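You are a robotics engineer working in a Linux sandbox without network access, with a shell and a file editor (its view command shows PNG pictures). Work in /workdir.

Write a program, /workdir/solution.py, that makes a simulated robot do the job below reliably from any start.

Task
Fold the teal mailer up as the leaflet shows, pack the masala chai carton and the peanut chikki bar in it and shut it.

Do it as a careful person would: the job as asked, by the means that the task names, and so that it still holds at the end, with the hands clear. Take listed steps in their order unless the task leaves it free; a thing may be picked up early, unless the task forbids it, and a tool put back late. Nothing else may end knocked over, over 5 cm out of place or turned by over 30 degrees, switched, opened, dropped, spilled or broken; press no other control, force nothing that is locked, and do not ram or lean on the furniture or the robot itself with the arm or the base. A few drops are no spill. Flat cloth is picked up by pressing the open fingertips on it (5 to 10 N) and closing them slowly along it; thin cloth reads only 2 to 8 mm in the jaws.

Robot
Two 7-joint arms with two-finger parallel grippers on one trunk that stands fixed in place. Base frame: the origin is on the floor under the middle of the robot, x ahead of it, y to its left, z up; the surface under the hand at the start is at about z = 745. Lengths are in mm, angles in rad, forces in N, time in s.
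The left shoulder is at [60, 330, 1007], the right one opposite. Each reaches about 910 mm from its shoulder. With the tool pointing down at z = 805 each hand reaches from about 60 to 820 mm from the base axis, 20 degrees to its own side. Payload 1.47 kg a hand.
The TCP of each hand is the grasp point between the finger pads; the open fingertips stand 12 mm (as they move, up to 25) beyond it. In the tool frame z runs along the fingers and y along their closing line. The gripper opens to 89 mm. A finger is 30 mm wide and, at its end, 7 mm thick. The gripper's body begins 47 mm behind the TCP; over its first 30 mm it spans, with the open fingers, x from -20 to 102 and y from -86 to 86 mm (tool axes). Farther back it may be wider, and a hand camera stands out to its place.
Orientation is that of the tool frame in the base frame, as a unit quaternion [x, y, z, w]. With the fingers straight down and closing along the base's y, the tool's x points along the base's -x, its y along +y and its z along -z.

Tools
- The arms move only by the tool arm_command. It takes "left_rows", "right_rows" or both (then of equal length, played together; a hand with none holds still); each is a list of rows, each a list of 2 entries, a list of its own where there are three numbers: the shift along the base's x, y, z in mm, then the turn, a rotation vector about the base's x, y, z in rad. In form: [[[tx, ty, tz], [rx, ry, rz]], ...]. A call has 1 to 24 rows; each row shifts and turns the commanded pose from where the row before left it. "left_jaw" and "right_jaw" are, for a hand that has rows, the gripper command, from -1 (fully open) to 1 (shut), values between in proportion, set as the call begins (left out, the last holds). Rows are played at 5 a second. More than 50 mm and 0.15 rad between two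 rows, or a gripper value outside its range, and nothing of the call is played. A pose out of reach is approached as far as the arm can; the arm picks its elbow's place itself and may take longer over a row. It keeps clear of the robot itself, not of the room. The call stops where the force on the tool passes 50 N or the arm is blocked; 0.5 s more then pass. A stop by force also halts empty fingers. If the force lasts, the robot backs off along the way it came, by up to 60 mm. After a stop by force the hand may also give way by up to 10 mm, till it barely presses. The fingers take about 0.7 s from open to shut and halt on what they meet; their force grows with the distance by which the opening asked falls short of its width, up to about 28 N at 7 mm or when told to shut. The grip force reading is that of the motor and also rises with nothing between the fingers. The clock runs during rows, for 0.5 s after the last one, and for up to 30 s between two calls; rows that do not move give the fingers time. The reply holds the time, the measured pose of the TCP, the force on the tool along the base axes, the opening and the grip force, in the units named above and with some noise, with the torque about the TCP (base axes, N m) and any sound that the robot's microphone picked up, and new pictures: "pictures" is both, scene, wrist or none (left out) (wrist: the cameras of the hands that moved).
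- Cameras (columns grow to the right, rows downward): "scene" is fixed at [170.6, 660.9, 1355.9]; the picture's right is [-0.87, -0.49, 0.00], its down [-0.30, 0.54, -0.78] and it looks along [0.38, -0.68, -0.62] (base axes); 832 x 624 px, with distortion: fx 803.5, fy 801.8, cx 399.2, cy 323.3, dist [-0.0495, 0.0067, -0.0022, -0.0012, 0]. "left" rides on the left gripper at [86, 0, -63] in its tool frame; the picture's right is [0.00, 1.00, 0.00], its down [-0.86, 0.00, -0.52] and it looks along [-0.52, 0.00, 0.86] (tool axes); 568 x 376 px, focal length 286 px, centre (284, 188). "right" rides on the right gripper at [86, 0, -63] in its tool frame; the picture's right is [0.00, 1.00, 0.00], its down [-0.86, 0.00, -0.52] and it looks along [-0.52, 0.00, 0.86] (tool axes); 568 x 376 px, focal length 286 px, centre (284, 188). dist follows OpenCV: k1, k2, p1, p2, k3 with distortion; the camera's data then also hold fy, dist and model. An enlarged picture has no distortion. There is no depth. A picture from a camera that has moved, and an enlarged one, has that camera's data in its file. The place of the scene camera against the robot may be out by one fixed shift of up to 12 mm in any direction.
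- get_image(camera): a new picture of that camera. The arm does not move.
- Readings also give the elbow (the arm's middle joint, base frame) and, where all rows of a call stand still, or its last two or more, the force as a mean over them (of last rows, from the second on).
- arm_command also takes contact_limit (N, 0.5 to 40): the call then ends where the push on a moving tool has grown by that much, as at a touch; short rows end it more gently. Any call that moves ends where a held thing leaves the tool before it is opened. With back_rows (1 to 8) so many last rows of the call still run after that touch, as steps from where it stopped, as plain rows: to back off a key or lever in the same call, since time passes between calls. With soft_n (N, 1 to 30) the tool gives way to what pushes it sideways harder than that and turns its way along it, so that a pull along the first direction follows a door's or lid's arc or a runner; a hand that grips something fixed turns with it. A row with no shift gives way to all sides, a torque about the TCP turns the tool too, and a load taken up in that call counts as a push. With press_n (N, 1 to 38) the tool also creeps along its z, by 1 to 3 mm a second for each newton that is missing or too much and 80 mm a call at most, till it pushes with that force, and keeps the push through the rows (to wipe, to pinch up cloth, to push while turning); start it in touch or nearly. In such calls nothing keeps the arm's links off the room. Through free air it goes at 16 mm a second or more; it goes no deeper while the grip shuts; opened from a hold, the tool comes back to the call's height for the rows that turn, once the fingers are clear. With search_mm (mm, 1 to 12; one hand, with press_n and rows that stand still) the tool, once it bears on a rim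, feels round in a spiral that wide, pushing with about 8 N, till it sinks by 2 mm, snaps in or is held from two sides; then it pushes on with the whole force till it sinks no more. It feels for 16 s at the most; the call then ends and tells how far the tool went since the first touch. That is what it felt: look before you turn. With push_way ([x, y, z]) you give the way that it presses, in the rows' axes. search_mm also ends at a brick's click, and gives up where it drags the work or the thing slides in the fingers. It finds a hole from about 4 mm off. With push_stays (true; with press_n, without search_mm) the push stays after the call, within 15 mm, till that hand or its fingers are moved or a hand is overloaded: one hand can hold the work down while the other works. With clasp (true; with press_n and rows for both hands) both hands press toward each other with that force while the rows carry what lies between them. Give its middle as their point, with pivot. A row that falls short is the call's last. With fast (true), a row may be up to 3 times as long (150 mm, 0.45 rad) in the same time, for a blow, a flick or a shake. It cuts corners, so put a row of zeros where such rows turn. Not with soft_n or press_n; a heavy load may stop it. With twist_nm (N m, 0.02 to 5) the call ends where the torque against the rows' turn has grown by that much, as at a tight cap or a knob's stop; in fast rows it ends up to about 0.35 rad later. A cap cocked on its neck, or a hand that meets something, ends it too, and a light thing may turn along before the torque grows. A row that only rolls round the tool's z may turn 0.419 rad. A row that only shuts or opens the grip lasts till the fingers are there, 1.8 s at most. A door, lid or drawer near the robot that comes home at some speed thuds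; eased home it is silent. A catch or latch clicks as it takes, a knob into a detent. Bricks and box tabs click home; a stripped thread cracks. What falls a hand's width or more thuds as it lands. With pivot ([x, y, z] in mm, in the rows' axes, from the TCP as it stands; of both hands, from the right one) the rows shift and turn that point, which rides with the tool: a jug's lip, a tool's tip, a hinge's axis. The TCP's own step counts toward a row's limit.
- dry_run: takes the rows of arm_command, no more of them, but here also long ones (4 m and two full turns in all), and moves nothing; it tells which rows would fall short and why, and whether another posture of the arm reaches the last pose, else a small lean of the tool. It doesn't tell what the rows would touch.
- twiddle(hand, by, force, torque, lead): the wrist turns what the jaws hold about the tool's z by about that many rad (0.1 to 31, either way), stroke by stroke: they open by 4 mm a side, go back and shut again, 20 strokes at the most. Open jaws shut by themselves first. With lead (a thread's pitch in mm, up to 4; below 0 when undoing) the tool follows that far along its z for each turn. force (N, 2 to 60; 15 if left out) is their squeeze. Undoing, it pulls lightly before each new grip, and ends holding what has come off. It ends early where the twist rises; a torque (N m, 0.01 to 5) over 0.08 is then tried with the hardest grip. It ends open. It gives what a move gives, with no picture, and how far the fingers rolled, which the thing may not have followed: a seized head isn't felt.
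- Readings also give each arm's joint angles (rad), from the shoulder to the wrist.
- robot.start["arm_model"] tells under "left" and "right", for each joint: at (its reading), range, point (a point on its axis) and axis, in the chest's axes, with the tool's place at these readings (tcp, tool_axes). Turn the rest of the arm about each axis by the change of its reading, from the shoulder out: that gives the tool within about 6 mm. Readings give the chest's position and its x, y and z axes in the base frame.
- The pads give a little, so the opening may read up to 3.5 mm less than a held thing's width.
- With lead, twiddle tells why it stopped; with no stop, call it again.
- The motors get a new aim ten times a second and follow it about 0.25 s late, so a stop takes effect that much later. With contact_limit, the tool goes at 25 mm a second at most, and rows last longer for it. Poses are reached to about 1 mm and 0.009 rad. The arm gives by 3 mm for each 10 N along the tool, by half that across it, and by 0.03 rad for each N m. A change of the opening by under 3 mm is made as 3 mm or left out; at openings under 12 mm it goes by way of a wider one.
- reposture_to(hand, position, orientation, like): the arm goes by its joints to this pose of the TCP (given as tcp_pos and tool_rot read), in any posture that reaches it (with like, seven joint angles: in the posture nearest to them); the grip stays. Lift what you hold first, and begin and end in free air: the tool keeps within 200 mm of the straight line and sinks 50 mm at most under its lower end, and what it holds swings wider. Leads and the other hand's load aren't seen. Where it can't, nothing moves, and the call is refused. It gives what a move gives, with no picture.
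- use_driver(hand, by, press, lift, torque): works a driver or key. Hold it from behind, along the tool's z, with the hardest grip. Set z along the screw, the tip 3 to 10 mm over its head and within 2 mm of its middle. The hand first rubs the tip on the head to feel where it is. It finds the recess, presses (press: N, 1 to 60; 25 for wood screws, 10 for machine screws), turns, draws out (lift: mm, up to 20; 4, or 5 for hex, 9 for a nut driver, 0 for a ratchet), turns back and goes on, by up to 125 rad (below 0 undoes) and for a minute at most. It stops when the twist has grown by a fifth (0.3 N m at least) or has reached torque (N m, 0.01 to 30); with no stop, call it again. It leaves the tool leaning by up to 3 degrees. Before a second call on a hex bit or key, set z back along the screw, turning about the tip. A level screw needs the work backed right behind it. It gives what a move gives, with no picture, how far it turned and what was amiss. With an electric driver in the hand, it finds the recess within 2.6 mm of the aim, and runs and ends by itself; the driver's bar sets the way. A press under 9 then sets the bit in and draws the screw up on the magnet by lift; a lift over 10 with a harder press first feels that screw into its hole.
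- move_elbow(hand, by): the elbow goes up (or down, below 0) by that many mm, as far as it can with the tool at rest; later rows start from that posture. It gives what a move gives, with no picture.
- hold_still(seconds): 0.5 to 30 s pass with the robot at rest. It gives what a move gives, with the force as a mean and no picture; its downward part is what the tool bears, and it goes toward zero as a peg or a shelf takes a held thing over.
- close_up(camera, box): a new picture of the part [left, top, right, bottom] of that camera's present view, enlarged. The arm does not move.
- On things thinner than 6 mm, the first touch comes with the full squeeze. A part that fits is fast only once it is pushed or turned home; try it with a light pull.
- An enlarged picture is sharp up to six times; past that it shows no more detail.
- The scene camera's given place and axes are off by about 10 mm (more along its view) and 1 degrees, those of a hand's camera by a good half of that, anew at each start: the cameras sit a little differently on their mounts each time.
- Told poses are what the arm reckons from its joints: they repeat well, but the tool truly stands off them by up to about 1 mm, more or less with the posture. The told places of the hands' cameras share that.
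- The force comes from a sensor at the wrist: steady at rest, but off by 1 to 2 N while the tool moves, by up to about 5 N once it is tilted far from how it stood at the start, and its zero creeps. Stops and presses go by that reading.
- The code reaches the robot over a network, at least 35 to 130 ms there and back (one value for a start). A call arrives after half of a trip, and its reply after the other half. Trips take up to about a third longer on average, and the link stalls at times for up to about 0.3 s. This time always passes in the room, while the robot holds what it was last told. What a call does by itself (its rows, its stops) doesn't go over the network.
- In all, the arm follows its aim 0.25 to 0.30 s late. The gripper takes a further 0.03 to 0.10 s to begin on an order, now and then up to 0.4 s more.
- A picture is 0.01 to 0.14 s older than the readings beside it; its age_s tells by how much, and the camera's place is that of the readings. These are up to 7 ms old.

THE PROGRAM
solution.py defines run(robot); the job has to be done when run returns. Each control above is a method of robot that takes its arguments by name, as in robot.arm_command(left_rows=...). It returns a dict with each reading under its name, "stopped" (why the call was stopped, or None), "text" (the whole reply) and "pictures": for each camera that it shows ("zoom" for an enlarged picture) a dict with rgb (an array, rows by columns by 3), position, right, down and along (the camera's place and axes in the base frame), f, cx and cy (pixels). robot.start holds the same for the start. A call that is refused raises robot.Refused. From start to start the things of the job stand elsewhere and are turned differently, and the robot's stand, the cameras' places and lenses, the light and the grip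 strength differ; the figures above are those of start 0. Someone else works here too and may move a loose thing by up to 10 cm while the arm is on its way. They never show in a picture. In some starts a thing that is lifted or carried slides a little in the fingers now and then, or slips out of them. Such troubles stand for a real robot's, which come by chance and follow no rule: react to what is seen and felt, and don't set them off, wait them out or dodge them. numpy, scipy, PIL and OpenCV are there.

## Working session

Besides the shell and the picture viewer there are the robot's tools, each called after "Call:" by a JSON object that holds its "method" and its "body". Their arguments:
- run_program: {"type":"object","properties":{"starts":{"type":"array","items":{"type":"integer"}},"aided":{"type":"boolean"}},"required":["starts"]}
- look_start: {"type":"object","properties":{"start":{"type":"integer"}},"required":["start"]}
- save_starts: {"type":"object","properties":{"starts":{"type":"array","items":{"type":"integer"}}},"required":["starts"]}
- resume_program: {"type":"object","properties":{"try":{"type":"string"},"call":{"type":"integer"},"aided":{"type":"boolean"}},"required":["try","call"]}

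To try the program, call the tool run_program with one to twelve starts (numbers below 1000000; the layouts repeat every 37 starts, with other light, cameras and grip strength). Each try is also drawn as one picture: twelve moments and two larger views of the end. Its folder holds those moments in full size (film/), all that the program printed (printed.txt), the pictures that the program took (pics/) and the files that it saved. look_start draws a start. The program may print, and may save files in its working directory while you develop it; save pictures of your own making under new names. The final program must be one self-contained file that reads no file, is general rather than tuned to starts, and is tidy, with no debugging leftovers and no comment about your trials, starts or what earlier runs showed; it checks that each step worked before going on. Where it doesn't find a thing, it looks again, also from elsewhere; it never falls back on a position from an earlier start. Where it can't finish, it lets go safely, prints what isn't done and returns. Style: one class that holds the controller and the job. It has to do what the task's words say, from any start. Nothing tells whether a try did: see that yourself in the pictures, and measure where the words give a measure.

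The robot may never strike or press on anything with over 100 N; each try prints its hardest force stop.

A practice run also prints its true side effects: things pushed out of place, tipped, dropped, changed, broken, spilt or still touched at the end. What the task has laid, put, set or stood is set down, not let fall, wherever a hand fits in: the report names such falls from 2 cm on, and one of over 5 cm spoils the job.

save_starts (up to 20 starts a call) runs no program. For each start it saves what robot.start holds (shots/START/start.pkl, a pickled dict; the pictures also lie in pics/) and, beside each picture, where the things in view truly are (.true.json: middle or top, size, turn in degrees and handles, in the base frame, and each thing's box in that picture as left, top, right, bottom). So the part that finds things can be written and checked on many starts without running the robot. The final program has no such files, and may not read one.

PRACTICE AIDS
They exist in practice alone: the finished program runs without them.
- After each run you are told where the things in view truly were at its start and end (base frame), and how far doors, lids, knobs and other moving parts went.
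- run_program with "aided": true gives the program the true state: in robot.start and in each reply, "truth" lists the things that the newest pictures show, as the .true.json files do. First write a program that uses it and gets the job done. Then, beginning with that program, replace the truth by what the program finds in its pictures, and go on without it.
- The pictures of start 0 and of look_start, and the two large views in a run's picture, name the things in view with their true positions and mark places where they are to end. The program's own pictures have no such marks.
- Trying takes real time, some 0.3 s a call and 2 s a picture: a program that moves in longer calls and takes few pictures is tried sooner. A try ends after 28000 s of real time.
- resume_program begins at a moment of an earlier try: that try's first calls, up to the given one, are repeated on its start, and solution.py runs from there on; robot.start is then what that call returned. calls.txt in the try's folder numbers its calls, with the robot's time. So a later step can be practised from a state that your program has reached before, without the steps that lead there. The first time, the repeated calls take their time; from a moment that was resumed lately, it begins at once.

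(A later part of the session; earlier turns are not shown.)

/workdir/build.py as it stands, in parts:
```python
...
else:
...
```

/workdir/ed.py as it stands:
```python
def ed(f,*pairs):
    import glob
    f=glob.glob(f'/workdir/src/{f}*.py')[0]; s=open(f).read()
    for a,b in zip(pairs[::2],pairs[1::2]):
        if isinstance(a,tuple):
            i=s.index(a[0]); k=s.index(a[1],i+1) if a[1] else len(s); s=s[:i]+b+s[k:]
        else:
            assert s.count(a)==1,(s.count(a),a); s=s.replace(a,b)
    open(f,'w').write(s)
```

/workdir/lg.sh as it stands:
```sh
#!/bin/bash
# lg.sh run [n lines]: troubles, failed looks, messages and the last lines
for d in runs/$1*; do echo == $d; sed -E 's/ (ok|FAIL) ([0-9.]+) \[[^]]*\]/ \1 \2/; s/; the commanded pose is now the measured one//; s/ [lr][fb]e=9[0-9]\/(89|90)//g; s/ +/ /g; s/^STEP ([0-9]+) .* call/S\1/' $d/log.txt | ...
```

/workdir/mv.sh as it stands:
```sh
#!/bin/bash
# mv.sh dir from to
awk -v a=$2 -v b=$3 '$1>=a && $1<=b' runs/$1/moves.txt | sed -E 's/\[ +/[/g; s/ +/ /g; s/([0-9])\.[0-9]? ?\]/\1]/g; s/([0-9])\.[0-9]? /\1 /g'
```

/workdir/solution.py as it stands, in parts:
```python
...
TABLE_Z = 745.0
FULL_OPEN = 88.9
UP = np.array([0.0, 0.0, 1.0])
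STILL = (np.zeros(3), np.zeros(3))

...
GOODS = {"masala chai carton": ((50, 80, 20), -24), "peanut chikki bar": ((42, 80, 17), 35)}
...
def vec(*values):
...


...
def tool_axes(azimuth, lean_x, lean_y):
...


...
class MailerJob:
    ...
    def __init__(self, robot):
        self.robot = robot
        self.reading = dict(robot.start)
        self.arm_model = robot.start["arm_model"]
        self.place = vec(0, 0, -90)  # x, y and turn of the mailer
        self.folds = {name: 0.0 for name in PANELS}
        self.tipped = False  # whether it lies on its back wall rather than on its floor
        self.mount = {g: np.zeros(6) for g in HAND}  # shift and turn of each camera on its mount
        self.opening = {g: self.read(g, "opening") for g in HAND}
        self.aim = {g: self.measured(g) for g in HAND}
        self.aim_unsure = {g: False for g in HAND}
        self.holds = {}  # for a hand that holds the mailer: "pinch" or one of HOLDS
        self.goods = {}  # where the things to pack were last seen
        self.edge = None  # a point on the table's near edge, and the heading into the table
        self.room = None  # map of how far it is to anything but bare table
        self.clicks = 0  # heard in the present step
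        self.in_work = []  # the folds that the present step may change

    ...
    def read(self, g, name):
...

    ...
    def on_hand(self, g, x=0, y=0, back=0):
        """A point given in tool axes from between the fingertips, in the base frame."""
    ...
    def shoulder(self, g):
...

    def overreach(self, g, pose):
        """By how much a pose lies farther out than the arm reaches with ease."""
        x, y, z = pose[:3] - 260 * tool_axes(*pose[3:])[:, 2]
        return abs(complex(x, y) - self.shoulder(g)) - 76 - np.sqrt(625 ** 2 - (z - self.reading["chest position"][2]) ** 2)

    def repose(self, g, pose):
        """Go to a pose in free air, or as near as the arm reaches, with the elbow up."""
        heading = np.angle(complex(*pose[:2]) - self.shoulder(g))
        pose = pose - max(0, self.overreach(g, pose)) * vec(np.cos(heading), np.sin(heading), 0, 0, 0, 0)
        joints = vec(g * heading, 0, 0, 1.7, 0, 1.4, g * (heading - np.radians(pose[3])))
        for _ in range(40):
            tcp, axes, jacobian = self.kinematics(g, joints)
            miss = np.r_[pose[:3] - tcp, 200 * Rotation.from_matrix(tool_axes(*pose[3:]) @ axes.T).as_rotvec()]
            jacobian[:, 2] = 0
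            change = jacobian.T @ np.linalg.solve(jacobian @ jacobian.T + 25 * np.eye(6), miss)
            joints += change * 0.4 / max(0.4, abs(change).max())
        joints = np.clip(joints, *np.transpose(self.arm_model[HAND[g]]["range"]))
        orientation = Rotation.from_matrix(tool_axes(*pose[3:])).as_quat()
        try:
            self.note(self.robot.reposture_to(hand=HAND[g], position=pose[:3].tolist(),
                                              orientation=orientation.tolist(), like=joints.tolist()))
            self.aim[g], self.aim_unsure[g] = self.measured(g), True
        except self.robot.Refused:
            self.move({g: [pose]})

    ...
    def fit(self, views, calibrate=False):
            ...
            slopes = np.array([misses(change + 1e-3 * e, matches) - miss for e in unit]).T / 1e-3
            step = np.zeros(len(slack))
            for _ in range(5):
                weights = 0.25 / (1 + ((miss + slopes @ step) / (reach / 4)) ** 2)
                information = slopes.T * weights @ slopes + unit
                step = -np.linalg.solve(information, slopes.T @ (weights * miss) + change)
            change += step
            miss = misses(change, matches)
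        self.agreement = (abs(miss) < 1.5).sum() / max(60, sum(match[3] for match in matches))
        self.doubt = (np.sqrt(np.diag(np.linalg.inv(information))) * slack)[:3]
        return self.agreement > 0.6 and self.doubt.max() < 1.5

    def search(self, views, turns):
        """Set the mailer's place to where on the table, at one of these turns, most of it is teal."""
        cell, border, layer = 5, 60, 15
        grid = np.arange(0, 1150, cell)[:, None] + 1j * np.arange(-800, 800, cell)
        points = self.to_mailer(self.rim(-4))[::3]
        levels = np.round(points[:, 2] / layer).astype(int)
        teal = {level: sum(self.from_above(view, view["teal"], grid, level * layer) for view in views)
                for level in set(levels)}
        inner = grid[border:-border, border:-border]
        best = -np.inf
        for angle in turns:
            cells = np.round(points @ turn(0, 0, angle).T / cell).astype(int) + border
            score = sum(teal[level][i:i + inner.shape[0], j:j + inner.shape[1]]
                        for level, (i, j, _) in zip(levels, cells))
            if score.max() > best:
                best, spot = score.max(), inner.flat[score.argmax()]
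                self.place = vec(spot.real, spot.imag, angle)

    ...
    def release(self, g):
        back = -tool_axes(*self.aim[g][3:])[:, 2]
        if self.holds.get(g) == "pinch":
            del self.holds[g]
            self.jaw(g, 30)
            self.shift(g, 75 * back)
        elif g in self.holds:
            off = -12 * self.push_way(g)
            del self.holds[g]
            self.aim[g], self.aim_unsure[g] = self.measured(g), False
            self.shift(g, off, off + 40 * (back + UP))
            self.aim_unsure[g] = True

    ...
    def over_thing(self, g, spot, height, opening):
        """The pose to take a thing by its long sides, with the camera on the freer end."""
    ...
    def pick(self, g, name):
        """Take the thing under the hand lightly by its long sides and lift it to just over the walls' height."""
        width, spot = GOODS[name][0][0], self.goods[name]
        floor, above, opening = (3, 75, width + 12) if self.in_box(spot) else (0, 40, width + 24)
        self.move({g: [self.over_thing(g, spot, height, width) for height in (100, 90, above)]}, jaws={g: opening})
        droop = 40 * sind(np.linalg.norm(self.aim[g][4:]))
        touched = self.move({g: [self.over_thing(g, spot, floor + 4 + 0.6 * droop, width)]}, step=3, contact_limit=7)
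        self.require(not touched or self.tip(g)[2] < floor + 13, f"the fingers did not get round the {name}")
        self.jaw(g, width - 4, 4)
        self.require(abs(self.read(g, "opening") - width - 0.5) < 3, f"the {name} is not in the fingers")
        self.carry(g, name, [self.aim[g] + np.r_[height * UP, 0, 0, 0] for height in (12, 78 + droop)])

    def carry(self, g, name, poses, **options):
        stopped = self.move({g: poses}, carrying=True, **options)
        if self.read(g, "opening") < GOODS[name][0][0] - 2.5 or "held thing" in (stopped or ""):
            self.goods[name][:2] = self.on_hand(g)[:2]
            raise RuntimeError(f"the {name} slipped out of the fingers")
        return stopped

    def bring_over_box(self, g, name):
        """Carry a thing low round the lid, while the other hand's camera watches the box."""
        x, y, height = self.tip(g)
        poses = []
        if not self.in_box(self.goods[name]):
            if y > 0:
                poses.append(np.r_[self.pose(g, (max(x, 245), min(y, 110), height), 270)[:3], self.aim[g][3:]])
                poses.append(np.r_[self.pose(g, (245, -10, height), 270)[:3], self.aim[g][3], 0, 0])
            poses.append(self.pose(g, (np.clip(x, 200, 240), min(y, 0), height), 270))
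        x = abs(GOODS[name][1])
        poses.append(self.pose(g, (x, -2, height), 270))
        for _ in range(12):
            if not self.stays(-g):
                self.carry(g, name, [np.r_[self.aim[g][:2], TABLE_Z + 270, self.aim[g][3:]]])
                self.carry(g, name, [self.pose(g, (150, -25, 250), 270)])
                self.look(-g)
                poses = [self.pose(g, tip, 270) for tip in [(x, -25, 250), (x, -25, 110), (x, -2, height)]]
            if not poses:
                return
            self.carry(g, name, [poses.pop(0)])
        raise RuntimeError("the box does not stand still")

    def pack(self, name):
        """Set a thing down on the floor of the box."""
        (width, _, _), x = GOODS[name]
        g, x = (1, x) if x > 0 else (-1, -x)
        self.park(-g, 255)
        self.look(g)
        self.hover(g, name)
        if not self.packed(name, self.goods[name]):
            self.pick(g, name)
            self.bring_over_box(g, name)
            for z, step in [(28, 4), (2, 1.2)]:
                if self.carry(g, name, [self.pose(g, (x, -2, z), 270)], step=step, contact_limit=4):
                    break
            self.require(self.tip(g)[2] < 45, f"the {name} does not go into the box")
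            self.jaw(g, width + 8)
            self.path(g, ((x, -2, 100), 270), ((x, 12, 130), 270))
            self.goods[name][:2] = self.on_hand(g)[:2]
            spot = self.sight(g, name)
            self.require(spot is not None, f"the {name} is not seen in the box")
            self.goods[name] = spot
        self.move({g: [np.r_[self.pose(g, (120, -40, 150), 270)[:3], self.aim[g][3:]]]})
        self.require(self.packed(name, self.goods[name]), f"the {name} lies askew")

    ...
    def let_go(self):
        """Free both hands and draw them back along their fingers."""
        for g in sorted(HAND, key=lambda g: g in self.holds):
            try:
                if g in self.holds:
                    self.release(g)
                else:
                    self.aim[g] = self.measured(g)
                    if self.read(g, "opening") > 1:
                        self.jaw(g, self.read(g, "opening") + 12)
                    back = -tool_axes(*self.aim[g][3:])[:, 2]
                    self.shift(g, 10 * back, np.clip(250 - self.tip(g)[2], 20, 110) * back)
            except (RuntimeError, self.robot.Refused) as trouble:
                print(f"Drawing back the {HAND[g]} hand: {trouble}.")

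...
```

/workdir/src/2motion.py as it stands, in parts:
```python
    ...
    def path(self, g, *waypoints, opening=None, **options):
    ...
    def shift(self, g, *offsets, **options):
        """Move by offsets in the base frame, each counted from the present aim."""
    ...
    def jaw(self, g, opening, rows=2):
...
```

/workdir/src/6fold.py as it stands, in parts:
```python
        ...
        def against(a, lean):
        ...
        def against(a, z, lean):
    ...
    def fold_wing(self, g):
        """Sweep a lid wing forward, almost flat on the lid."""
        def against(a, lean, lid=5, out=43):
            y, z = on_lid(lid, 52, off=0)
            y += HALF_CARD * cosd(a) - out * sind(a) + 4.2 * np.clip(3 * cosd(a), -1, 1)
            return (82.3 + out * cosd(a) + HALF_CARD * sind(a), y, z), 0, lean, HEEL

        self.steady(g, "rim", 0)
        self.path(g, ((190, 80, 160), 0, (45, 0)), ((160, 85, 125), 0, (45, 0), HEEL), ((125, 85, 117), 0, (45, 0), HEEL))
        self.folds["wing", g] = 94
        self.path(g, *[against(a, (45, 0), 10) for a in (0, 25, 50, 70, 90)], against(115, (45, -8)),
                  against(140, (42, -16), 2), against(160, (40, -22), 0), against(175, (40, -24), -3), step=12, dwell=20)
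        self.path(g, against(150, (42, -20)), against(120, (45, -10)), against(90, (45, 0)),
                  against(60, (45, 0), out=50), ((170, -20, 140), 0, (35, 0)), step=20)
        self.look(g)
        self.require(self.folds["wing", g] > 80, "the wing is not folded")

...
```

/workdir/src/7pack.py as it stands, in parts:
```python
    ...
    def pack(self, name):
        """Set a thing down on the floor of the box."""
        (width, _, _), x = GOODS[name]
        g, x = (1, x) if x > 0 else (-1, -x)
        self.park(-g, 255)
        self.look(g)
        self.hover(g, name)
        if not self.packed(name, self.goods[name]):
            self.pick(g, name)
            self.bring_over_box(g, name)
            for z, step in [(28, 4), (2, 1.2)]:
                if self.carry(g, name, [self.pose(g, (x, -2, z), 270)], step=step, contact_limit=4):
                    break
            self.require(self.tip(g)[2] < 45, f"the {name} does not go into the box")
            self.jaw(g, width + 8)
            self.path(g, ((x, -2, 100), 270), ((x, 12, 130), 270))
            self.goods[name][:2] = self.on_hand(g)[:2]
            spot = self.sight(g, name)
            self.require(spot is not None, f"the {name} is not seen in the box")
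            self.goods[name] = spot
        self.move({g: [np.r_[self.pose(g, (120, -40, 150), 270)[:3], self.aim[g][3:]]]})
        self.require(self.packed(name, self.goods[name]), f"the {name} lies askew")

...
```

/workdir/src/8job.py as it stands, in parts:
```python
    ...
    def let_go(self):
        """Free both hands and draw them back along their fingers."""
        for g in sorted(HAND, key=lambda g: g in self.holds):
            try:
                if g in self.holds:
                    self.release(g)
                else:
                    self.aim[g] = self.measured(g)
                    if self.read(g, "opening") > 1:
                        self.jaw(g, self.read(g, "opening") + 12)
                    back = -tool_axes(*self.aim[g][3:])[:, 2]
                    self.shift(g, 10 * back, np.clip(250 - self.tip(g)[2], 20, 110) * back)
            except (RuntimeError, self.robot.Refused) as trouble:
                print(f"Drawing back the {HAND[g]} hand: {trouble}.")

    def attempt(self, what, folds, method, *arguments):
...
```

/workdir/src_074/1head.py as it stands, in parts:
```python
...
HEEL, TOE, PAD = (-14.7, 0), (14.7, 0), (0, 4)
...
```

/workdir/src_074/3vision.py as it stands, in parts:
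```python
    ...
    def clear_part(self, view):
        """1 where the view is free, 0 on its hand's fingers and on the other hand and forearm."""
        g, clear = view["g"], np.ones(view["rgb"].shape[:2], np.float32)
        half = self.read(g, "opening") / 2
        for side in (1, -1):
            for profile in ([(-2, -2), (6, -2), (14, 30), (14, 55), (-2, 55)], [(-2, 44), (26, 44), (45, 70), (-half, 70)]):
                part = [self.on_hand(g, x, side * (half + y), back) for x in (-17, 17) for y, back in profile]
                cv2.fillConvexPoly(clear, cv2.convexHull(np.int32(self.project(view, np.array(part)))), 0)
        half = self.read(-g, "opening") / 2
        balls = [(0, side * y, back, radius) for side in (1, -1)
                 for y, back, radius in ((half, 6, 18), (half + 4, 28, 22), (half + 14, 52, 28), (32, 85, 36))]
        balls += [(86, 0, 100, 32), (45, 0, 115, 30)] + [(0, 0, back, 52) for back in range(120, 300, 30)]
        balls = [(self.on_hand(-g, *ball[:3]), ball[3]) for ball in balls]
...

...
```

```bash
cd /workdir && ./lg.sh 078 0; ./mv.sh 078_start40 41 92; sed -n 1,16p runs/078_start40/log.txt | cut -c1-170; ls runs/078_start40/pics | grep scene.png
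```

```text
== runs/078_start40
S3  ! 44 ['stopped in row 3 (left hand): the force on the tool passed its limit at 50 N (the readings are from after the stop)']
S3 TROUBLE 44 the arm was stopped (stopped in row 3 (left hand): the force on the tool passed its limit at 50 N (the readings are from after the stop))
41 68 park 763 r[144 90 235] F[-0 0 -0] w0 l[28 30 3] F[-2 0 21] w0.0
43 73 pinch 840 r[44 -59 22] F[0 0 -0] w40 l[28 30 3] F[-2 -0 22] w0.0
44 74 pinch 843 r[45 -56 23] F[0 0 -0] w2 l[28 30 5] F[-1 -0 3] w0.0
46 75 release 850 r[44 -56 23] F[0 0 -0] w29 l[28 30 5] F[-1 -0 4] w0.0
47 77 release 851 r[83 -56 88] F[0 0 -0] w29 l[28 30 5] F[-1 -0 4] w0.0
48 78 release 856 r[83 -56 88] F[0 0 0] w29 l[48 33 88] F[-0 -0 -0] w0.0
49 80 park 763 r[175 10 235] F[0 0 0] w0 l[48 33 88] F[-0 0 -0] w0.0
50 84 repose 343 r[175 9 234] F[0 0 0] w0 l[48 33 88] F[-0 0 0] w0.0
52 86 park 763 r[144 90 234] F[-0 -0 -0] w0 l[48 33 88] F[-0 0 0] w0.0
53 88 repose 343 r[144 90 234] F[0 0 -0] w0 l[47 32 88] F[-0 0 0] w0.0
54 90 park 763 r[144 90 234] F[0 0 -0] w0 l[145 90 235] F[-0 0 -0] w0.0
56 93 hold 817 r[145 91 234] F[-0 0 0] w0 l[158 10 9] F[-0 -0 -0] w0.0
57 95 hold 819 r[145 91 235] F[-0 0 -0] w0 l[159 8 3] F[0 -4 35] w0.0
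59 100 pinch 840 r[45 -60 23] F[0 0 0] w40 l[159 7 3] F[0 -3 30] w0.0
60 102 pinch 843 r[43 -57 23] F[-2 -0 -0] w3 l[159 8 3] F[0 -4 34] w0.0
61 103 release 856 r[44 -56 23] F[0 0 0] w3 l[181 8 80] F[-0 -0 -0] w0.0
62 104 raise_floor 906 r[44 -56 23] F[0 0 0] w3 l[181 8 80] F[-0 0 -0] w0.0
63 106 hold 817 r[44 -56 23] F[0 0 -0] w3 l[66 87 9] F[-0 0 -0] w0.0
64 109 hold 819 r[44 -56 23] F[-0 1 -0] w3 l[67 86 3] F[-0 -2 23] w0.0
65 114 raise_floor 908 r[46 13 114] F[2 -2 -1] w2 l[67 86 4] F[0 -1 23] w0.0
66 115 raise_floor 908 r[45 13 114] F[2 -2 -1] w2 l[67 86 4] F[0 -1 23] w0.0
67 117 raise_floor 910 r[44 -33 79] F[0 0 -0] w2 l[67 87 3] F[-1 -1 25] w0.0
68 118 release 856 r[44 -32 78] F[0 0 -0] w2 l[89 86 79] F[-0 -0 0] w0.0
69 119 raise_floor 913 r[44 -32 78] F[0 0 -0] w3 l[206 40 117] F[-0 -0 -0] w0.0
70 125 raise_floor 915 r[44 -52 43] F[0 0 -0] w3 l[206 -30 117] F[-0 0 -0] w0.0
71 127 raise_floor 915 r[44 -57 23] F[-0 0 0] w2 l[206 -30 117] F[-0 0 -0] w0.0
72 129 hold 817 r[44 -56 23] F[0 0 -0] w3 l[158 10 8] F[-0 0 -0] w0.0
73 131 hold 819 r[44 -57 23] F[-0 1 -1] w2 l[159 8 3] F[0 -2 29] w0.0
74 132 release 850 r[44 -57 23] F[0 0 -0] w29 l[159 8 3] F[0 -3 33] w0.0
75 134 release 851 r[80 -56 88] F[0 0 -0] w29 l[159 8 3] F[1 -1 32] w0.0
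76 136 park 763 r[136 -66 234] F[-0 0 0] w0 l[159 8 3] F[1 -1 32] w0.0
77 138 repose 343 r[136 -66 235] F[-0 0 -0] w0 l[159 8 3] F[1 -1 32] w0.0
79 140 park 763 r[145 90 234] F[-0 0 0] w0 l[159 11 3] F[1 -1 31] w0.0
80 144 repose 343 r[145 89 235] F[0 0 -0] w0 l[159 11 3] F[1 -1 31] w0.0
82 147 hold 817 r[157 10 9] F[0 0 -0] w0 l[157 10 3] F[1 -1 32] w0.0
83 149 hold 819 r[158 9 3] F[0 -4 34] w0 l[157 10 3] F[1 -0 30] w0.0
84 150 release 856 r[158 9 3] F[1 -5 35] w0 l[179 10 79] F[-0 0 -0] w0.0
85 153 park 763 r[158 9 3] F[-0 -3 32] w0 l[136 -66 234] F[-0 -0 0] w0.0
86 157 repose 343 r[158 9 3] F[-0 -2 32] w0 l[137 -67 234] F[-0 -0 0] w0.0
88 161 fold_back 924 r[159 9 3] F[0 -4 33] w0 l[99 240 15] F[-0 -0 -0] w0.0
89 164 fold_back 926 r[158 9 3] F[0 -4 33] w0 l[92 151 114] F[-1 1 0] w0.0
90 166 fold_back 929 r[158 9 3] F[0 -3 32] w0 l[89 12 106] F[-0 0 1] w0.0
91 172 fold_back 931 r[160 10 3] F[1 -3 32] w0 l[59 27 31] F[-4 3 18] w0.0
92 178 fold_back 931 r[160 10 3] F[1 -3 32] w0 l[59 25 28] F[-2 2 10] w0.0
STEP 3 creasing the back wall call 40 t 66.8
 look 42 r ok 1.00 [0.5 0.5 0.2] [369.1 111.1 284.3] err [-0.9  0.2 -0.3  0. ] F=88/85 B=0/0
   ! 44 ['stopped in row 3 (left hand): the force on the tool passed its limit at 50 N (the readings are from after the stop); the commanded pose is now the measured one'
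TROUBLE 44 the arm was stopped (stopped in row 3 (left hand): the force on the tool passed its limit at 50 N (the readings are from after the stop); the commanded pose is
 look 51 r ok 0.84 [0.3 0.6 0.1] [370.1 111.3 284.7] err [-0.  -1.1 -0.7  0. ] F=87/85 B=0/-0
 look 55 l ok 0.99 [0.3 0.3 0.1] [368.8 111.6 284.3] err [ 0.6  0.  -0.3  0. ] F=88/nan B=0/nan
 look 58 r ok 0.99 [0.3 0.3 0.1] [369.5 111.2 284.3] err [ 0.  -0.5 -0.3  0. ] F=88/85 B=0/0
 look 78 r ok 0.94 [0.2 0.4 0.1] [436.5 128.2 284.9] err [-1.9 -0.1  0.1  0. ] F=88/85 B=26/26
STEP 4 folding up the back wall call 78 t 138.5
 look 81 r ok 0.96 [0.4 0.3 0.1] [435.7 129.7 284.7] err [-0.2  0.4  0.3  0. ] F=88/85 B=27/26
 look 87 l ok 0.94 [0.3 0.3 0.1] [435.3 130.3 284.7] err [0.4 0.6 0.3 0. ] F=89/85 B=26/26
 look 96 l ok 0.81 [0.3 0.4 0.1] [438.9 129.5 283.9] err [-0.5  0.2  0.1  0. ] F=89/79 B=92/91
STEP 5 folding in the left back ear call 96 t 185.2
 look 100 r ok 0.83 [0.5 0.7 0.1] [438.4 129.1 283.3] err [0.2 0.5 0.7 0. ] F=83/79 B=91/nan lbe=-6/nan
 look 103 l ok 0.82 [0.4 0.4 0.2] [438.4 128.5 283.7] err [-0.3  0.7  0.3  0. ] F=84/79 B=92/90 lbe=-17/-23
 look 110 l ok 0.85 [0.4 0.4 0.2] [437.9 128.8 284.6] err [-0.2  0.1  0.4  0. ] F=85/79 B=83/82 lbe=93/94
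056_scene.png
```

```bash
cd /workdir; for f in $(grep -l "slipped out" runs/*/log.txt); do d=$(dirname $f); for n in $(grep "TROUBLE.*\(carton\|bar\) slipped" $f | cut -d' ' -f2); do echo $d; ./mv.sh ${d#runs/} $((n-1)) $n; grep -A8 "TROUBLE $n " $f | grep sight | head -1 | sed 's/\[\[.*\]\]//'; done; done; ls runs/077_start73 | grep -v pkl
```

```text
runs/059_start3
219 415 pack 1113 r[246 -15 81] F[-0 0 0] w37 l[136 -66 234] F[-0 -0 0] w0.0
runs/070_start47
235 440 pick 1169 r[371 216 4] F[-0 -0 0] w42 l[137 -67 233] F[-0 -1 -0] w0.0
236 441 carry 1174 r[372 215 82] F[-0 -0 -0] w37 l[137 -67 233] F[-0 -0 -0] w0.0
 sight 248 [ 653.5 -409.7  123.1]  ([654.0, -410.0, 753.0], 123.0, 0)
runs/070_start50
195 369 pick 1169 r[137 -66 234] F[0 0 0] w0 l[355 243 5] F[-0 0 0] w49.6
196 370 carry 1174 r[137 -66 234] F[0 0 -0] w0 l[355 243 82] F[0 0 0] w46.1
 sight 208 [644.  393.6  54.9]  ([644.0, 393.0, 755.0], 55.0, 0)
runs/077_start73
200 389 carry 1194 r[129 -70 234] F[0 -0 0] w0 l[245 102 81] F[0 0 0] w46.0
 sight 212 [534.2 405.1  52. ]  ([534.0, 405.0, 755.0], 52.0, 0)
calls.txt
film
film.png
log.txt
moves.txt
pics
printed.txt
q.txt
solution.py
```

```bash
cd /workdir && python3 - <<'E'
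from ed import ed
ed('1','''        self.goods = {}  # where''','''        self.loads = {}  # for a hand that carries one of GOODS: its name
        self.goods = {}  # where''')
ed('3',('''        self.agreement = (''','''    def search('''),'''        agreement = (abs(miss) < 1.5).sum() / max(60, sum(match[3] for match in matches))
        doubt = (np.sqrt(np.diag(np.linalg.inv(information))) * slack)[:3]
        self.agreement, self.doubt = agreement, doubt  #DEV
        return agreement > 0.6 and doubt.max() < 1.5

''')
ed('7','''        self.carry(g, name, [self.aim[g] + np.r_[height * UP, 0, 0, 0] for height in (12, 78 + droop)])
''','''        self.loads[g] = name
        self.carry(g, [self.aim[g] + np.r_[height * UP, 0, 0, 0] for height in (12, 78 + droop)])
''',
'''    def carry(self, g, name, poses, **options):
''','''    def carry(self, g, poses, **options):
        """Move a loaded hand and check that its load is still there."""
        name = self.loads[g]
''','''            self.goods[name][:2] = self.on_hand(g)[:2]
            raise''','''            del self.loads[g]
            self.goods[name][:2] = self.on_hand(g)[:2]
            raise''',
'''    def bring_over_box(''','''    def carry_up(self, g):
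        """Raise a load over the height of the lid."""
        self.carry(g, [self.within_reach(g, np.r_[self.aim[g][:2], TABLE_Z + 270, self.aim[g][3:]])])

    def put_back(self, g):
        """Set a load down where it was taken."""
        spot, width = self.goods[self.loads[g]], self.read(g, "opening")
        self.carry_up(g)
        self.carry(g, [self.over_thing(g, spot, height, width) for height in (250, 80)])
        self.carry(g, [self.over_thing(g, spot, 3, width)], step=3, contact_limit=4)
        del self.loads[g]

    def bring_over_box(''',
'''                self.carry(g, name, [np.r_[self.aim[g][:2], TABLE_Z + 270, self.aim[g][3:]]])
                self.carry(g, name, [self''','''                self.carry_up(g)
                self.carry(g, [self''','self.carry(g, name, [poses.pop','self.carry(g, [poses.pop','if self.carry(g, name, [','if self.carry(g, [')
ed('2',('    def overreach(','        joints = vec(g * heading'),'''    def overreach(self, g, pose):
        """By how much a pose lies farther out than the arm reaches with ease."""
        x, y, z = pose[:3] - HAND_LENGTH * tool_axes(*pose[3:])[:, 2]
        reach = WRIST_OFFSET + np.sqrt(ARM_LENGTH ** 2 - (z - self.reading["chest position"][2]) ** 2)
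        return abs(complex(x, y) - self.shoulder(g)) - reach

    def within_reach(self, g, pose):
        outward = complex(*pose[:2]) - self.shoulder(g)
        return pose - max(0, self.overreach(g, pose)) * vec(outward.real, outward.imag, 0, 0, 0, 0) / abs(outward)

    def repose(self, g, pose):
        """Go to a pose in free air, or as near as the arm reaches, with the elbow up."""
        pose = self.within_reach(g, pose)
        heading = np.angle(complex(*pose[:2]) - self.shoulder(g))
''')
ed('1','''FULL_OPEN = 88.9
''','''FULL_OPEN = 88.9
ARM_LENGTH, WRIST_OFFSET, HAND_LENGTH = 625, 76, 260  # shoulder to wrist, on to the tool's axis, on to the TCP
''')
ed('8','''            try:
                if g in self.holds:
''','''            try:
                if g in self.loads:
                    self.put_back(g)
                if g in self.holds:
''','"""Free both hands and draw','"""Set down what is carried, free both hands and draw')
E
python3 build.py final; ls runs/00*/pics/*zoom*.png | head; grep -n '.\{121,\}' solution.py | cut -c1-60; python3 -m pyflakes solution.py 2>&1 | head
```

```text
380:            for profile in ([(-2, -2), (6, -2), (14, 30)
1086:        self.path(g, ((190, 80, 160), 0, (45, 0)), ((16
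1089:                  against(140, (42, -16), 2), against(1
python3.13: No module named pyflakesls: cannot access 'runs/00*/pics/*zoom*.png': No such file or directory
```

```bash
cd /workdir && python3 - <<'E'
from ed import ed
ed('8','''                if g in self.loads:
                    self.put_back(g)
                if g in self.holds:
''','''                if g in self.holds or g in self.loads:
''')
ed('6','''        back = -tool_axes(*self.aim[g][3:])[:, 2]
        if self.holds.get(g) == "pinch":
''','''        back = -tool_axes(*self.aim[g][3:])[:, 2]
        if g in self.loads:
            self.put_back(g)
        elif self.holds.get(g) == "pinch":
''',
'''        self.path(g, ((190, 80, 160), 0, (45, 0)), ((160, 85, 125), 0, (45, 0), HEEL), ((125, 85, 117), 0, (45, 0), HEEL))
''','''        self.path(g, ((190, 80, 160), 0, (45, 0)), ((160, 85, 125), 0, (45, 0), HEEL),
                  ((125, 85, 117), 0, (45, 0), HEEL))
''','''against(175, (40, -24), -3), step=12''','''against(175, (40, -24), -3),
                  step=12''')
ed('7','''step=3, contact_limit=4)
        del self.loads[g]
''','''step=3, contact_limit=4)
        self.unload(g)
        self.shift(g, 100 * UP)
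''','''    def put_back(''','''    def unload(self, g):
        self.jaw(g, GOODS[self.loads.pop(g)][0][0] + 8)

    def put_back(''','''            self.jaw(g, width + 8)
''','''            self.unload(g)
''')
ed('3','''        for side in (1, -1):
            for profile in ([(-2, -2), (6, -2), (14, 30), (14, 55), (-2, 55)], [(-2, 44), (26, 44), (45, 70), (-half, 70)]):
''','''        finger, links = [(-2, -2), (6, -2), (14, 30), (14, 55), (-2, 55)], [(-2, 44), (26, 44), (45, 70), (-half, 70)]
        for side in (1, -1):
            for profile in (finger, links):
''')
E
python3 build.py final; find . -name "*zoom*.png" | head -5; ls v; ls runs | head -8
```

```text
./runs/071_start45/pics/370_zoom.png
./runs/068_start27/pics/099_zoom.png
a.png
b.png
c.png
scenes0.png
scenes12.png
scenes18.png
scenes24.png
scenes30.png
scenes36.png
scenes6.png
003_start0
004_start0
005_start0
006_start0
007_start0
007_start1
008_start0
009_start0
```

```bash
cd /workdir && cat > x_leaf.py <<'E'
def run(robot):
    robot.close_up(camera='scene', box=[140,195,330,415])
E
python3 build.py extra=x_leaf.py; ls runs/003_start0/pics | head; cat runs/003_start0/solution.py | head -20; ls *.md *.txt 2>/dev/null
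```

```text
import numpy as np, cv2, pickle, time
from scipy.spatial.transform import Rotation as Rot
DOWN=np.array([[-1,0,0],[0,1,0],[0,0,-1.]])
def rot(v): return Rot.from_rotvec(np.asarray(v,float)).as_matrix()
def rv(R): return Rot.from_matrix(R).as_rotvec()
class Ctl:
    def __init__(s,robot):
        s.r=robot; s.last=robot.start
        s.cmd={h:s.pose(h) for h in('left','right')}
    def pose(s,h):
        return np.array(s.last[h+'_tcp_pos'],float),Rot.from_quat(s.last[h+'_tool_rot']).as_matrix()
    def go(s,h,p,R,step=45,astep=0.14,**kw):
        p0,R0=s.cmd[h]; p=np.array(p,float)
        d=p-p0; w=rv(R@R0.T)
        n=int(max(1,np.ceil(np.linalg.norm(d)/step),np.ceil(np.linalg.norm(w)/astep)))
        rows=[[list(d/n),list(w/n)]]*n
        while rows:
            s.last=s.r.arm_command(**{h+'_rows':rows[:24]},**kw); rows=rows[24:]
        s.cmd[h]=(p,R)
        return s.lastls: cannot access 'runs/003_start0/pics': No such file or directory
```

Call:
{"method": "resume_program", "body": {"try": "074_start55", "call": 1, "aided": true}}

```text
start 55: the program ran to its end; ended at 1 s after 1 calls; force stops 0; side effects: none; picture: runs/079_start55/film.png
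truly, at the start (base frame, mm): teal mailer middle [564.0, -215.0, 746.0], turned -82.0 degrees; masala chai carton middle [667.0, 37.0, 755.0], turned -138.0 degrees; teal mailer inside top [568.0, -215.0, 748.0], turned -82.0 degrees; peanut chikki bar middle [512.0, -503.0, 753.0], turned 46.0 degrees; teal mailer right front ear middle [494.0, -341.0, 746.0], turned to -0.0 degrees (shut 90.0, open 0.0); teal mailer right inner wall middle [591.0, -408.0, 746.0], turned to 0.0 degrees (shut 90.0, open 0.0); teal mailer right wall top middle [586.0, -374.0, 746.0], turned to 0.0 degrees (shut 90.0, open 0.0); teal mailer right outer wall middle [581.0, -339.0, 746.0], turned to -0.0 degrees (shut 90.0, open 0.0); steel gathiya die middle [452.0, -678.0, 767.0], turned -13.0 degrees; die rest middle [497.0, -688.0, 755.0], turned -103.0 degrees; teal mailer front wall middle [477.0, -228.0, 746.0], turned to 0.0 degrees (shut 90.0, open 0.0); brass sev die middle [542.0, -699.0, 767.0], turned -13.0 degrees; teal mailer right back ear middle [666.0, -317.0, 746.0], turned to 0.0 degrees (shut 90.0, open 0.0); press cap middle [366.0, -746.0, 793.0], turned -13.0 degrees; teal mailer back wall middle [651.0, -203.0, 746.0], turned to -0.0 degrees (shut 90.0, open 0.0); teal mailer right lid wing middle [752.0, -296.0, 746.0], turned to 0.0 degrees (shut 90.0, open 0.0)
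truly, at the end (base frame, mm): teal mailer middle [564.0, -215.0, 746.0], turned -82.0 degrees; masala chai carton middle [667.0, 37.0, 755.0], turned -138.0 degrees; teal mailer inside top [568.0, -215.0, 748.0], turned -82.0 degrees; peanut chikki bar middle [512.0, -503.0, 753.0], turned 46.0 degrees; teal mailer right front ear middle [494.0, -341.0, 746.0], turned to -0.0 degrees (shut 90.0, open 0.0); teal mailer right inner wall middle [591.0, -408.0, 746.0], turned to 0.0 degrees (shut 90.0, open 0.0); teal mailer right wall top middle [586.0, -374.0, 746.0], turned to 0.0 degrees (shut 90.0, open 0.0); teal mailer right outer wall middle [581.0, -339.0, 746.0], turned to -0.0 degrees (shut 90.0, open 0.0); steel gathiya die middle [452.0, -678.0, 767.0], turned -13.0 degrees; die rest middle [497.0, -688.0, 755.0], turned -103.0 degrees; brass sev die middle [542.0, -699.0, 767.0], turned -13.0 degrees; teal mailer front wall middle [477.0, -228.0, 746.0], turned to 0.0 degrees (shut 90.0, open 0.0); press cap middle [366.0, -746.0, 793.0], turned -13.0 degrees; teal mailer right back ear middle [666.0, -317.0, 746.0], turned to 0.0 degrees (shut 90.0, open 0.0)
truly, parts that move: teal mailer right front ear turns from 90 (shut) to 0 (open) degrees: -0 at the start, -0 to -0 on the way, -0 at the end; teal mailer right inner wall turns from 90 (shut) to 0 (open) degrees: 0 at the start, 0 to 0 on the way, 0 at the end; teal mailer right wall top turns from 90 (shut) to 0 (open) degrees: 0 at the start, 0 to 0 on the way, 0 at the end; teal mailer right outer wall turns from 90 (shut) to 0 (open) degrees: -0 at the start, -0 to -0 on the way, -0 at the end; teal mailer front wall turns from 90 (shut) to 0 (open) degrees: 0 at the start, 0 to 0 on the way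, 0 at the end; teal mailer right back ear turns from 90 (shut) to 0 (open) degrees: 0 at the start, 0 to 0 on the way, 0 at the end; teal mailer back wall turns from 90 (shut) to 0 (open) degrees: -0 at the start, -0 to -0 on the way, -0 at the end; teal mailer right lid wing turns from 90 (shut) to 0 (open) degrees: 0 at the start, 0 to 0 on the way, 0 at the end
```

```bash
cd /workdir && f=$(ls runs/079_start55/pics/*zoom.png); python3 - $f <<'E'
import cv2,sys,numpy as np
a=cv2.imread(sys.argv[1]); print(a.shape); cv2.imwrite('v/a.png',a)
E
```

```text
(627, 832, 3)
```

View /workdir/v/a.png

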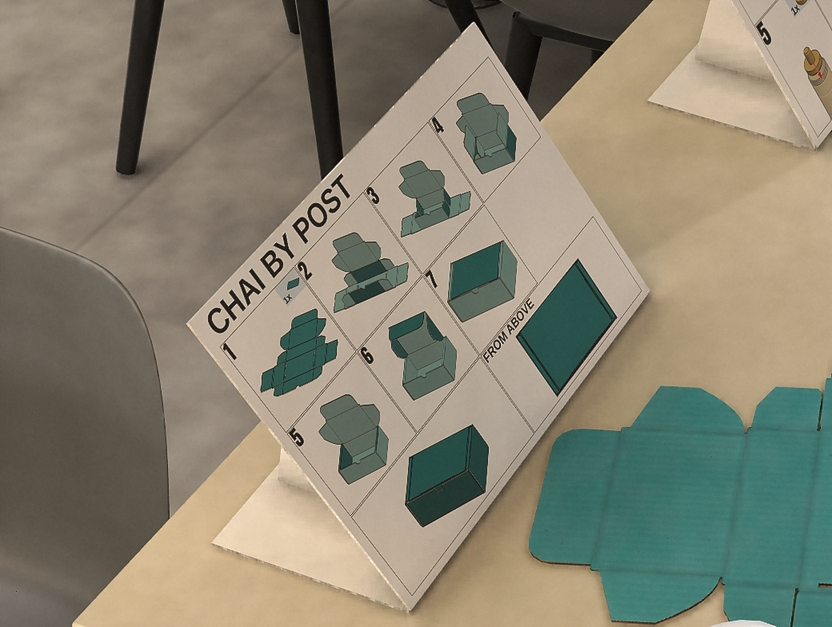

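```bash
cd /workdir && python3 build.py final && grep -c DEV solution.py; wc -l solution.py; cp -r src src_080
```

```text
0
1365 solution.py
```

Call:
{"method": "run_program", "body": {"starts": [1000,1001,1002,1003,1004,1005,1006,1007,1008,1009,1010,1011]}}

```text
start 1000: the program ran to its end; ended at 590 s after 308 calls; force stops 0; side effects: none; picture: runs/080_start1000/film.png
truly, at the start (base frame, mm): teal mailer middle [499.0, 17.0, 746.0], turned -91.0 degrees; masala chai carton middle [552.0, 314.0, 755.0], turned 96.0 degrees; teal mailer inside top [503.0, 17.0, 748.0], turned -91.0 degrees; peanut chikki bar middle [422.0, -359.0, 753.0], turned 166.0 degrees; teal mailer right inner wall middle [496.0, -177.0, 746.0], turned to 0.0 degrees (shut 90.0, open 0.0); teal mailer right wall top middle [497.0, -142.0, 746.0], turned to 0.0 degrees (shut 90.0, open 0.0); teal mailer right front ear middle [411.0, -96.0, 746.0], turned to -0.0 degrees (shut 90.0, open 0.0); teal mailer right outer wall middle [497.0, -108.0, 746.0], turned to -0.0 degrees (shut 90.0, open 0.0); teal mailer right back ear middle [584.0, -99.0, 746.0], turned to 0.0 degrees (shut 90.0, open 0.0); teal mailer front wall middle [411.0, 19.0, 746.0], turned to 0.0 degrees (shut 90.0, open 0.0); teal mailer left front ear middle [414.0, 134.0, 746.0], turned to -0.0 degrees (shut 90.0, open 0.0); teal mailer left inner wall middle [502.0, 212.0, 746.0], turned to 0.0 degrees (shut 90.0, open 0.0); teal mailer left wall top middle [501.0, 177.0, 746.0], turned to 0.0 degrees (shut 90.0, open 0.0); teal mailer left outer wall middle [501.0, 142.0, 746.0], turned to -0.0 degrees (shut 90.0, open 0.0); teal mailer back wall middle [587.0, 16.0, 746.0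], turned to -0.0 degrees (shut 90.0, open 0.0); teal mailer right lid wing middle [672.0, -90.0, 746.0], turned to 0.0 degrees (shut 90.0, open 0.0)
truly, at the end (base frame, mm): teal mailer middle [480.0, 7.0, 746.0], turned -90.0 degrees; teal mailer right wall top middle [481.0, -83.0, 810.0], turned to 84.6 degrees (shut 90.0, open 0.0); teal mailer right lid wing middle [482.0, -72.0, 784.0], turned to 96.4 degrees (shut 90.0, open 0.0); teal mailer right outer wall middle [481.0, -87.0, 778.0], turned to 89.6 degrees (shut 90.0, open 0.0); teal mailer right inner wall middle [481.0, -79.0, 779.0], turned to 94.7 degrees (shut 90.0, open 0.0); teal mailer lid middle [481.0, 7.0, 807.0], turned to 91.4 degrees (shut 90.0, open 0.0); teal mailer front wall middle [424.0, 7.0, 778.0], turned to 89.4 degrees (shut 90.0, open 0.0); teal mailer tuck flap middle [427.0, 7.0, 777.0], turned to 88.1 degrees (shut 90.0, open 0.0); teal mailer back wall middle [536.0, 7.0, 778.0], turned to 90.9 degrees (shut 90.0, open 0.0); teal mailer left wall top middle [480.0, 97.0, 810.0], turned to 83.2 degrees (shut 90.0, open 0.0); teal mailer left lid wing middle [481.0, 88.0, 784.0], turned to 93.1 degrees (shut 90.0, open 0.0); teal mailer left inner wall middle [480.0, 93.0, 779.0], turned to 96.1 degrees (shut 90.0, open 0.0); teal mailer left outer wall middle [480.0, 101.0, 778.0], turned to 89.6 degrees (shut 90.0, open 0.0); steel gathiya die middle [494.0, -468.0, 767.0], turned -5.0 degrees; die rest middle [540.0, -471.0, 755.0], turned -95.0 degrees; brass sev die middle [586.0, -475.0, 767.0], turned -5.0 degrees
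truly, parts that move: teal mailer right inner wall turns from 90 (shut) to 0 (open) degrees: 0 at the start, 0 to 108.9 on the way, 94.7 at the end; teal mailer right wall top turns from 90 (shut) to 0 (open) degrees: 0 at the start, 0 to 99.1 on the way, 84.6 at the end; teal mailer right front ear turns from 90 (shut) to 0 (open) degrees: -0 at the start, -24.2 to 161.8 on the way, 89.5 at the end; teal mailer right outer wall turns from 90 (shut) to 0 (open) degrees: -0 at the start, -0 to 90.4 on the way, 89.6 at the end; teal mailer right back ear turns from 90 (shut) to 0 (open) degrees: 0 at the start, -44.7 to 165.7 on the way, 89.5 at the end; teal mailer front wall turns from 90 (shut) to 0 (open) degrees: 0 at the start, 0 to 145.2 on the way, 89.4 at the end; teal mailer left front ear turns from 90 (shut) to 0 (open) degrees: -0 at the start, -24.2 to 161.4 on the way, 89.5 at the end; teal mailer left inner wall turns from 90 (shut) to 0 (open) degrees: 0 at the start, 0 to 108.1 on the way, 96.1 at the end
The mailer is folded, packed and shut.

start 1001: the program ran to its end; ended at 613 s after 322 calls; force stops 0; side effects: none; picture: runs/080_start1001/film.png
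truly, at the start (base frame, mm): teal mailer middle [551.0, 100.0, 746.0], turned -101.0 degrees; masala chai carton middle [453.0, 362.0, 755.0], turned -7.0 degrees; teal mailer inside top [555.0, 99.0, 748.0], turned -101.0 degrees; peanut chikki bar middle [613.0, -182.0, 753.0], turned 176.0 degrees; teal mailer right inner wall middle [516.0, -91.0, 746.0], turned to 0.0 degrees (shut 90.0, open 0.0); teal mailer right wall top middle [522.0, -58.0, 746.0], turned to 0.0 degrees (shut 90.0, open 0.0); teal mailer right front ear middle [445.0, 3.0, 746.0], turned to -0.0 degrees (shut 90.0, open 0.0); teal mailer right outer wall middle [529.0, -23.0, 746.0], turned to -0.0 degrees (shut 90.0, open 0.0); teal mailer left front ear middle [487.0, 229.0, 746.0], turned to -0.0 degrees (shut 90.0, open 0.0); teal mailer front wall middle [465.0, 116.0, 746.0], turned to 0.0 degrees (shut 90.0, open 0.0); teal mailer right back ear middle [616.0, -29.0, 746.0], turned to 0.0 degrees (shut 90.0, open 0.0); teal mailer left outer wall middle [574.0, 222.0, 746.0], turned to -0.0 degrees (shut 90.0, open 0.0); teal mailer left wall top middle [581.0, 257.0, 746.0], turned to 0.0 degrees (shut 90.0, open 0.0); steel gathiya die middle [636.0, -323.0, 767.0], turned 12.0 degrees; teal mailer left inner wall middle [587.0, 290.0, 746.0], turned to 0.0 degrees (shut 90.0, open 0.0); press cap middle [586.0, -421.0, 793.0], turned 12.0 degrees
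truly, at the end (base frame, mm): teal mailer middle [489.0, 53.0, 746.0], turned -75.0 degrees; teal mailer right wall top middle [513.0, -34.0, 810.0], turned to 84.4 degrees (shut 90.0, open 0.0); teal mailer right lid wing middle [512.0, -25.0, 784.0], turned to 93.1 degrees (shut 90.0, open 0.0); teal mailer right outer wall middle [514.0, -38.0, 778.0], turned to 89.6 degrees (shut 90.0, open 0.0); teal mailer right inner wall middle [512.0, -31.0, 779.0], turned to 94.9 degrees (shut 90.0, open 0.0); teal mailer lid middle [490.0, 53.0, 807.0], turned to 91.4 degrees (shut 90.0, open 0.0); teal mailer front wall middle [434.0, 38.0, 778.0], turned to 89.4 degrees (shut 90.0, open 0.0); teal mailer tuck flap middle [437.0, 38.0, 777.0], turned to 88.1 degrees (shut 90.0, open 0.0); teal mailer back wall middle [543.0, 67.0, 778.0], turned to 90.9 degrees (shut 90.0, open 0.0); teal mailer left wall top middle [465.0, 140.0, 810.0], turned to 84.6 degrees (shut 90.0, open 0.0); teal mailer left lid wing middle [470.0, 129.0, 784.0], turned to 98.4 degrees (shut 90.0, open 0.0); teal mailer left inner wall middle [466.0, 136.0, 779.0], turned to 94.8 degrees (shut 90.0, open 0.0); teal mailer left outer wall middle [465.0, 143.0, 778.0], turned to 89.6 degrees (shut 90.0, open 0.0); steel gathiya die middle [636.0, -323.0, 767.0], turned 12.0 degrees; die rest middle [681.0, -313.0, 755.0], turned -78.0 degrees; brass sev die middle [726.0, -303.0, 767.0], turned 12.0 degrees
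truly, parts that move: teal mailer right inner wall turns from 90 (shut) to 0 (open) degrees: 0 at the start, 0 to 108.9 on the way, 94.9 at the end; teal mailer right wall top turns from 90 (shut) to 0 (open) degrees: 0 at the start, -0.3 to 99.4 on the way, 84.4 at the end; teal mailer right front ear turns from 90 (shut) to 0 (open) degrees: -0 at the start, -22.5 to 163.1 on the way, 90 at the end; teal mailer right outer wall turns from 90 (shut) to 0 (open) degrees: -0 at the start, -0.2 to 90.4 on the way, 89.6 at the end; teal mailer left front ear turns from 90 (shut) to 0 (open) degrees: -0 at the start, -22.5 to 162.3 on the way, 89.5 at the end; teal mailer front wall turns from 90 (shut) to 0 (open) degrees: 0 at the start, 0 to 144.6 on the way, 89.4 at the end; teal mailer right back ear turns from 90 (shut) to 0 (open) degrees: 0 at the start, -48.4 to 157.2 on the way, 89.5 at the end; teal mailer left outer wall turns from 90 (shut) to 0 (open) degrees: -0 at the start, -0 to 90.4 on the way, 89.6 at the end
Trouble in packing the peanut chikki bar: the peanut chikki bar slipped out of the fingers.
The mailer is folded, packed and shut.

start 1002: the program ran to its end; ended at 600 s after 313 calls; force stops 0; side effects: none; picture: runs/080_start1002/film.png
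truly, at the start (base frame, mm): teal mailer middle [430.0, 121.0, 746.0], turned -80.0 degrees; masala chai carton middle [429.0, 418.0, 755.0], turned -45.0 degrees; teal mailer inside top [434.0, 122.0, 748.0], turned -80.0 degrees; peanut chikki bar middle [511.0, -142.0, 753.0], turned 32.0 degrees; teal mailer right inner wall middle [463.0, -70.0, 746.0], turned to 0.0 degrees (shut 90.0, open 0.0); teal mailer right wall top middle [457.0, -36.0, 746.0], turned to 0.0 degrees (shut 90.0, open 0.0); teal mailer right outer wall middle [451.0, -2.0, 746.0], turned to -0.0 degrees (shut 90.0, open 0.0); teal mailer right front ear middle [364.0, -7.0, 746.0], turned to -0.0 degrees (shut 90.0, open 0.0); teal mailer right back ear middle [535.0, 22.0, 746.0], turned to 0.0 degrees (shut 90.0, open 0.0); teal mailer left inner wall middle [397.0, 313.0, 746.0], turned to 0.0 degrees (shut 90.0, open 0.0); teal mailer left wall top middle [403.0, 279.0, 746.0], turned to 0.0 degrees (shut 90.0, open 0.0); teal mailer left outer wall middle [409.0, 244.0, 746.0], turned to -0.0 degrees (shut 90.0, open 0.0); teal mailer right lid wing middle [620.0, 47.0, 746.0], turned to 0.0 degrees (shut 90.0, open 0.0); teal mailer left back ear middle [496.0, 249.0, 746.0], turned to 0.0 degrees (shut 90.0, open 0.0); teal mailer front wall middle [343.0, 106.0, 746.0], turned to 0.0 degrees (shut 90.0, open 0.0); teal mailer back wall middle [517.0, 136.0, 746.0], turned to -0.0 degrees (shut 90.0, open 0.0)
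truly, at the end (base frame, mm): teal mailer middle [452.0, 126.0, 746.0], turned -76.0 degrees; teal mailer right wall top middle [473.0, 38.0, 810.0], turned to 85.6 degrees (shut 90.0, open 0.0); teal mailer right lid wing middle [472.0, 48.0, 784.0], turned to 95.9 degrees (shut 90.0, open 0.0); teal mailer right outer wall middle [474.0, 35.0, 778.0], turned to 89.6 degrees (shut 90.0, open 0.0); teal mailer right inner wall middle [472.0, 42.0, 779.0], turned to 93.7 degrees (shut 90.0, open 0.0); teal mailer lid middle [453.0, 126.0, 807.0], turned to 91.4 degrees (shut 90.0, open 0.0); teal mailer front wall middle [397.0, 112.0, 778.0], turned to 89.4 degrees (shut 90.0, open 0.0); teal mailer back wall middle [506.0, 139.0, 778.0], turned to 90.9 degrees (shut 90.0, open 0.0); teal mailer left wall top middle [431.0, 213.0, 810.0], turned to 87.0 degrees (shut 90.0, open 0.0); teal mailer left lid wing middle [434.0, 203.0, 784.0], turned to 95.3 degrees (shut 90.0, open 0.0); teal mailer left inner wall middle [432.0, 210.0, 779.0], turned to 92.3 degrees (shut 90.0, open 0.0); teal mailer left outer wall middle [430.0, 216.0, 778.0], turned to 89.6 degrees (shut 90.0, open 0.0); steel gathiya die middle [559.0, -327.0, 767.0], turned 14.0 degrees; die rest middle [604.0, -315.0, 755.0], turned -76.0 degrees; brass sev die middle [648.0, -304.0, 767.0], turned 14.0 degrees; leaflet middle [821.0, 332.0, 878.0], turned -76.0 degrees
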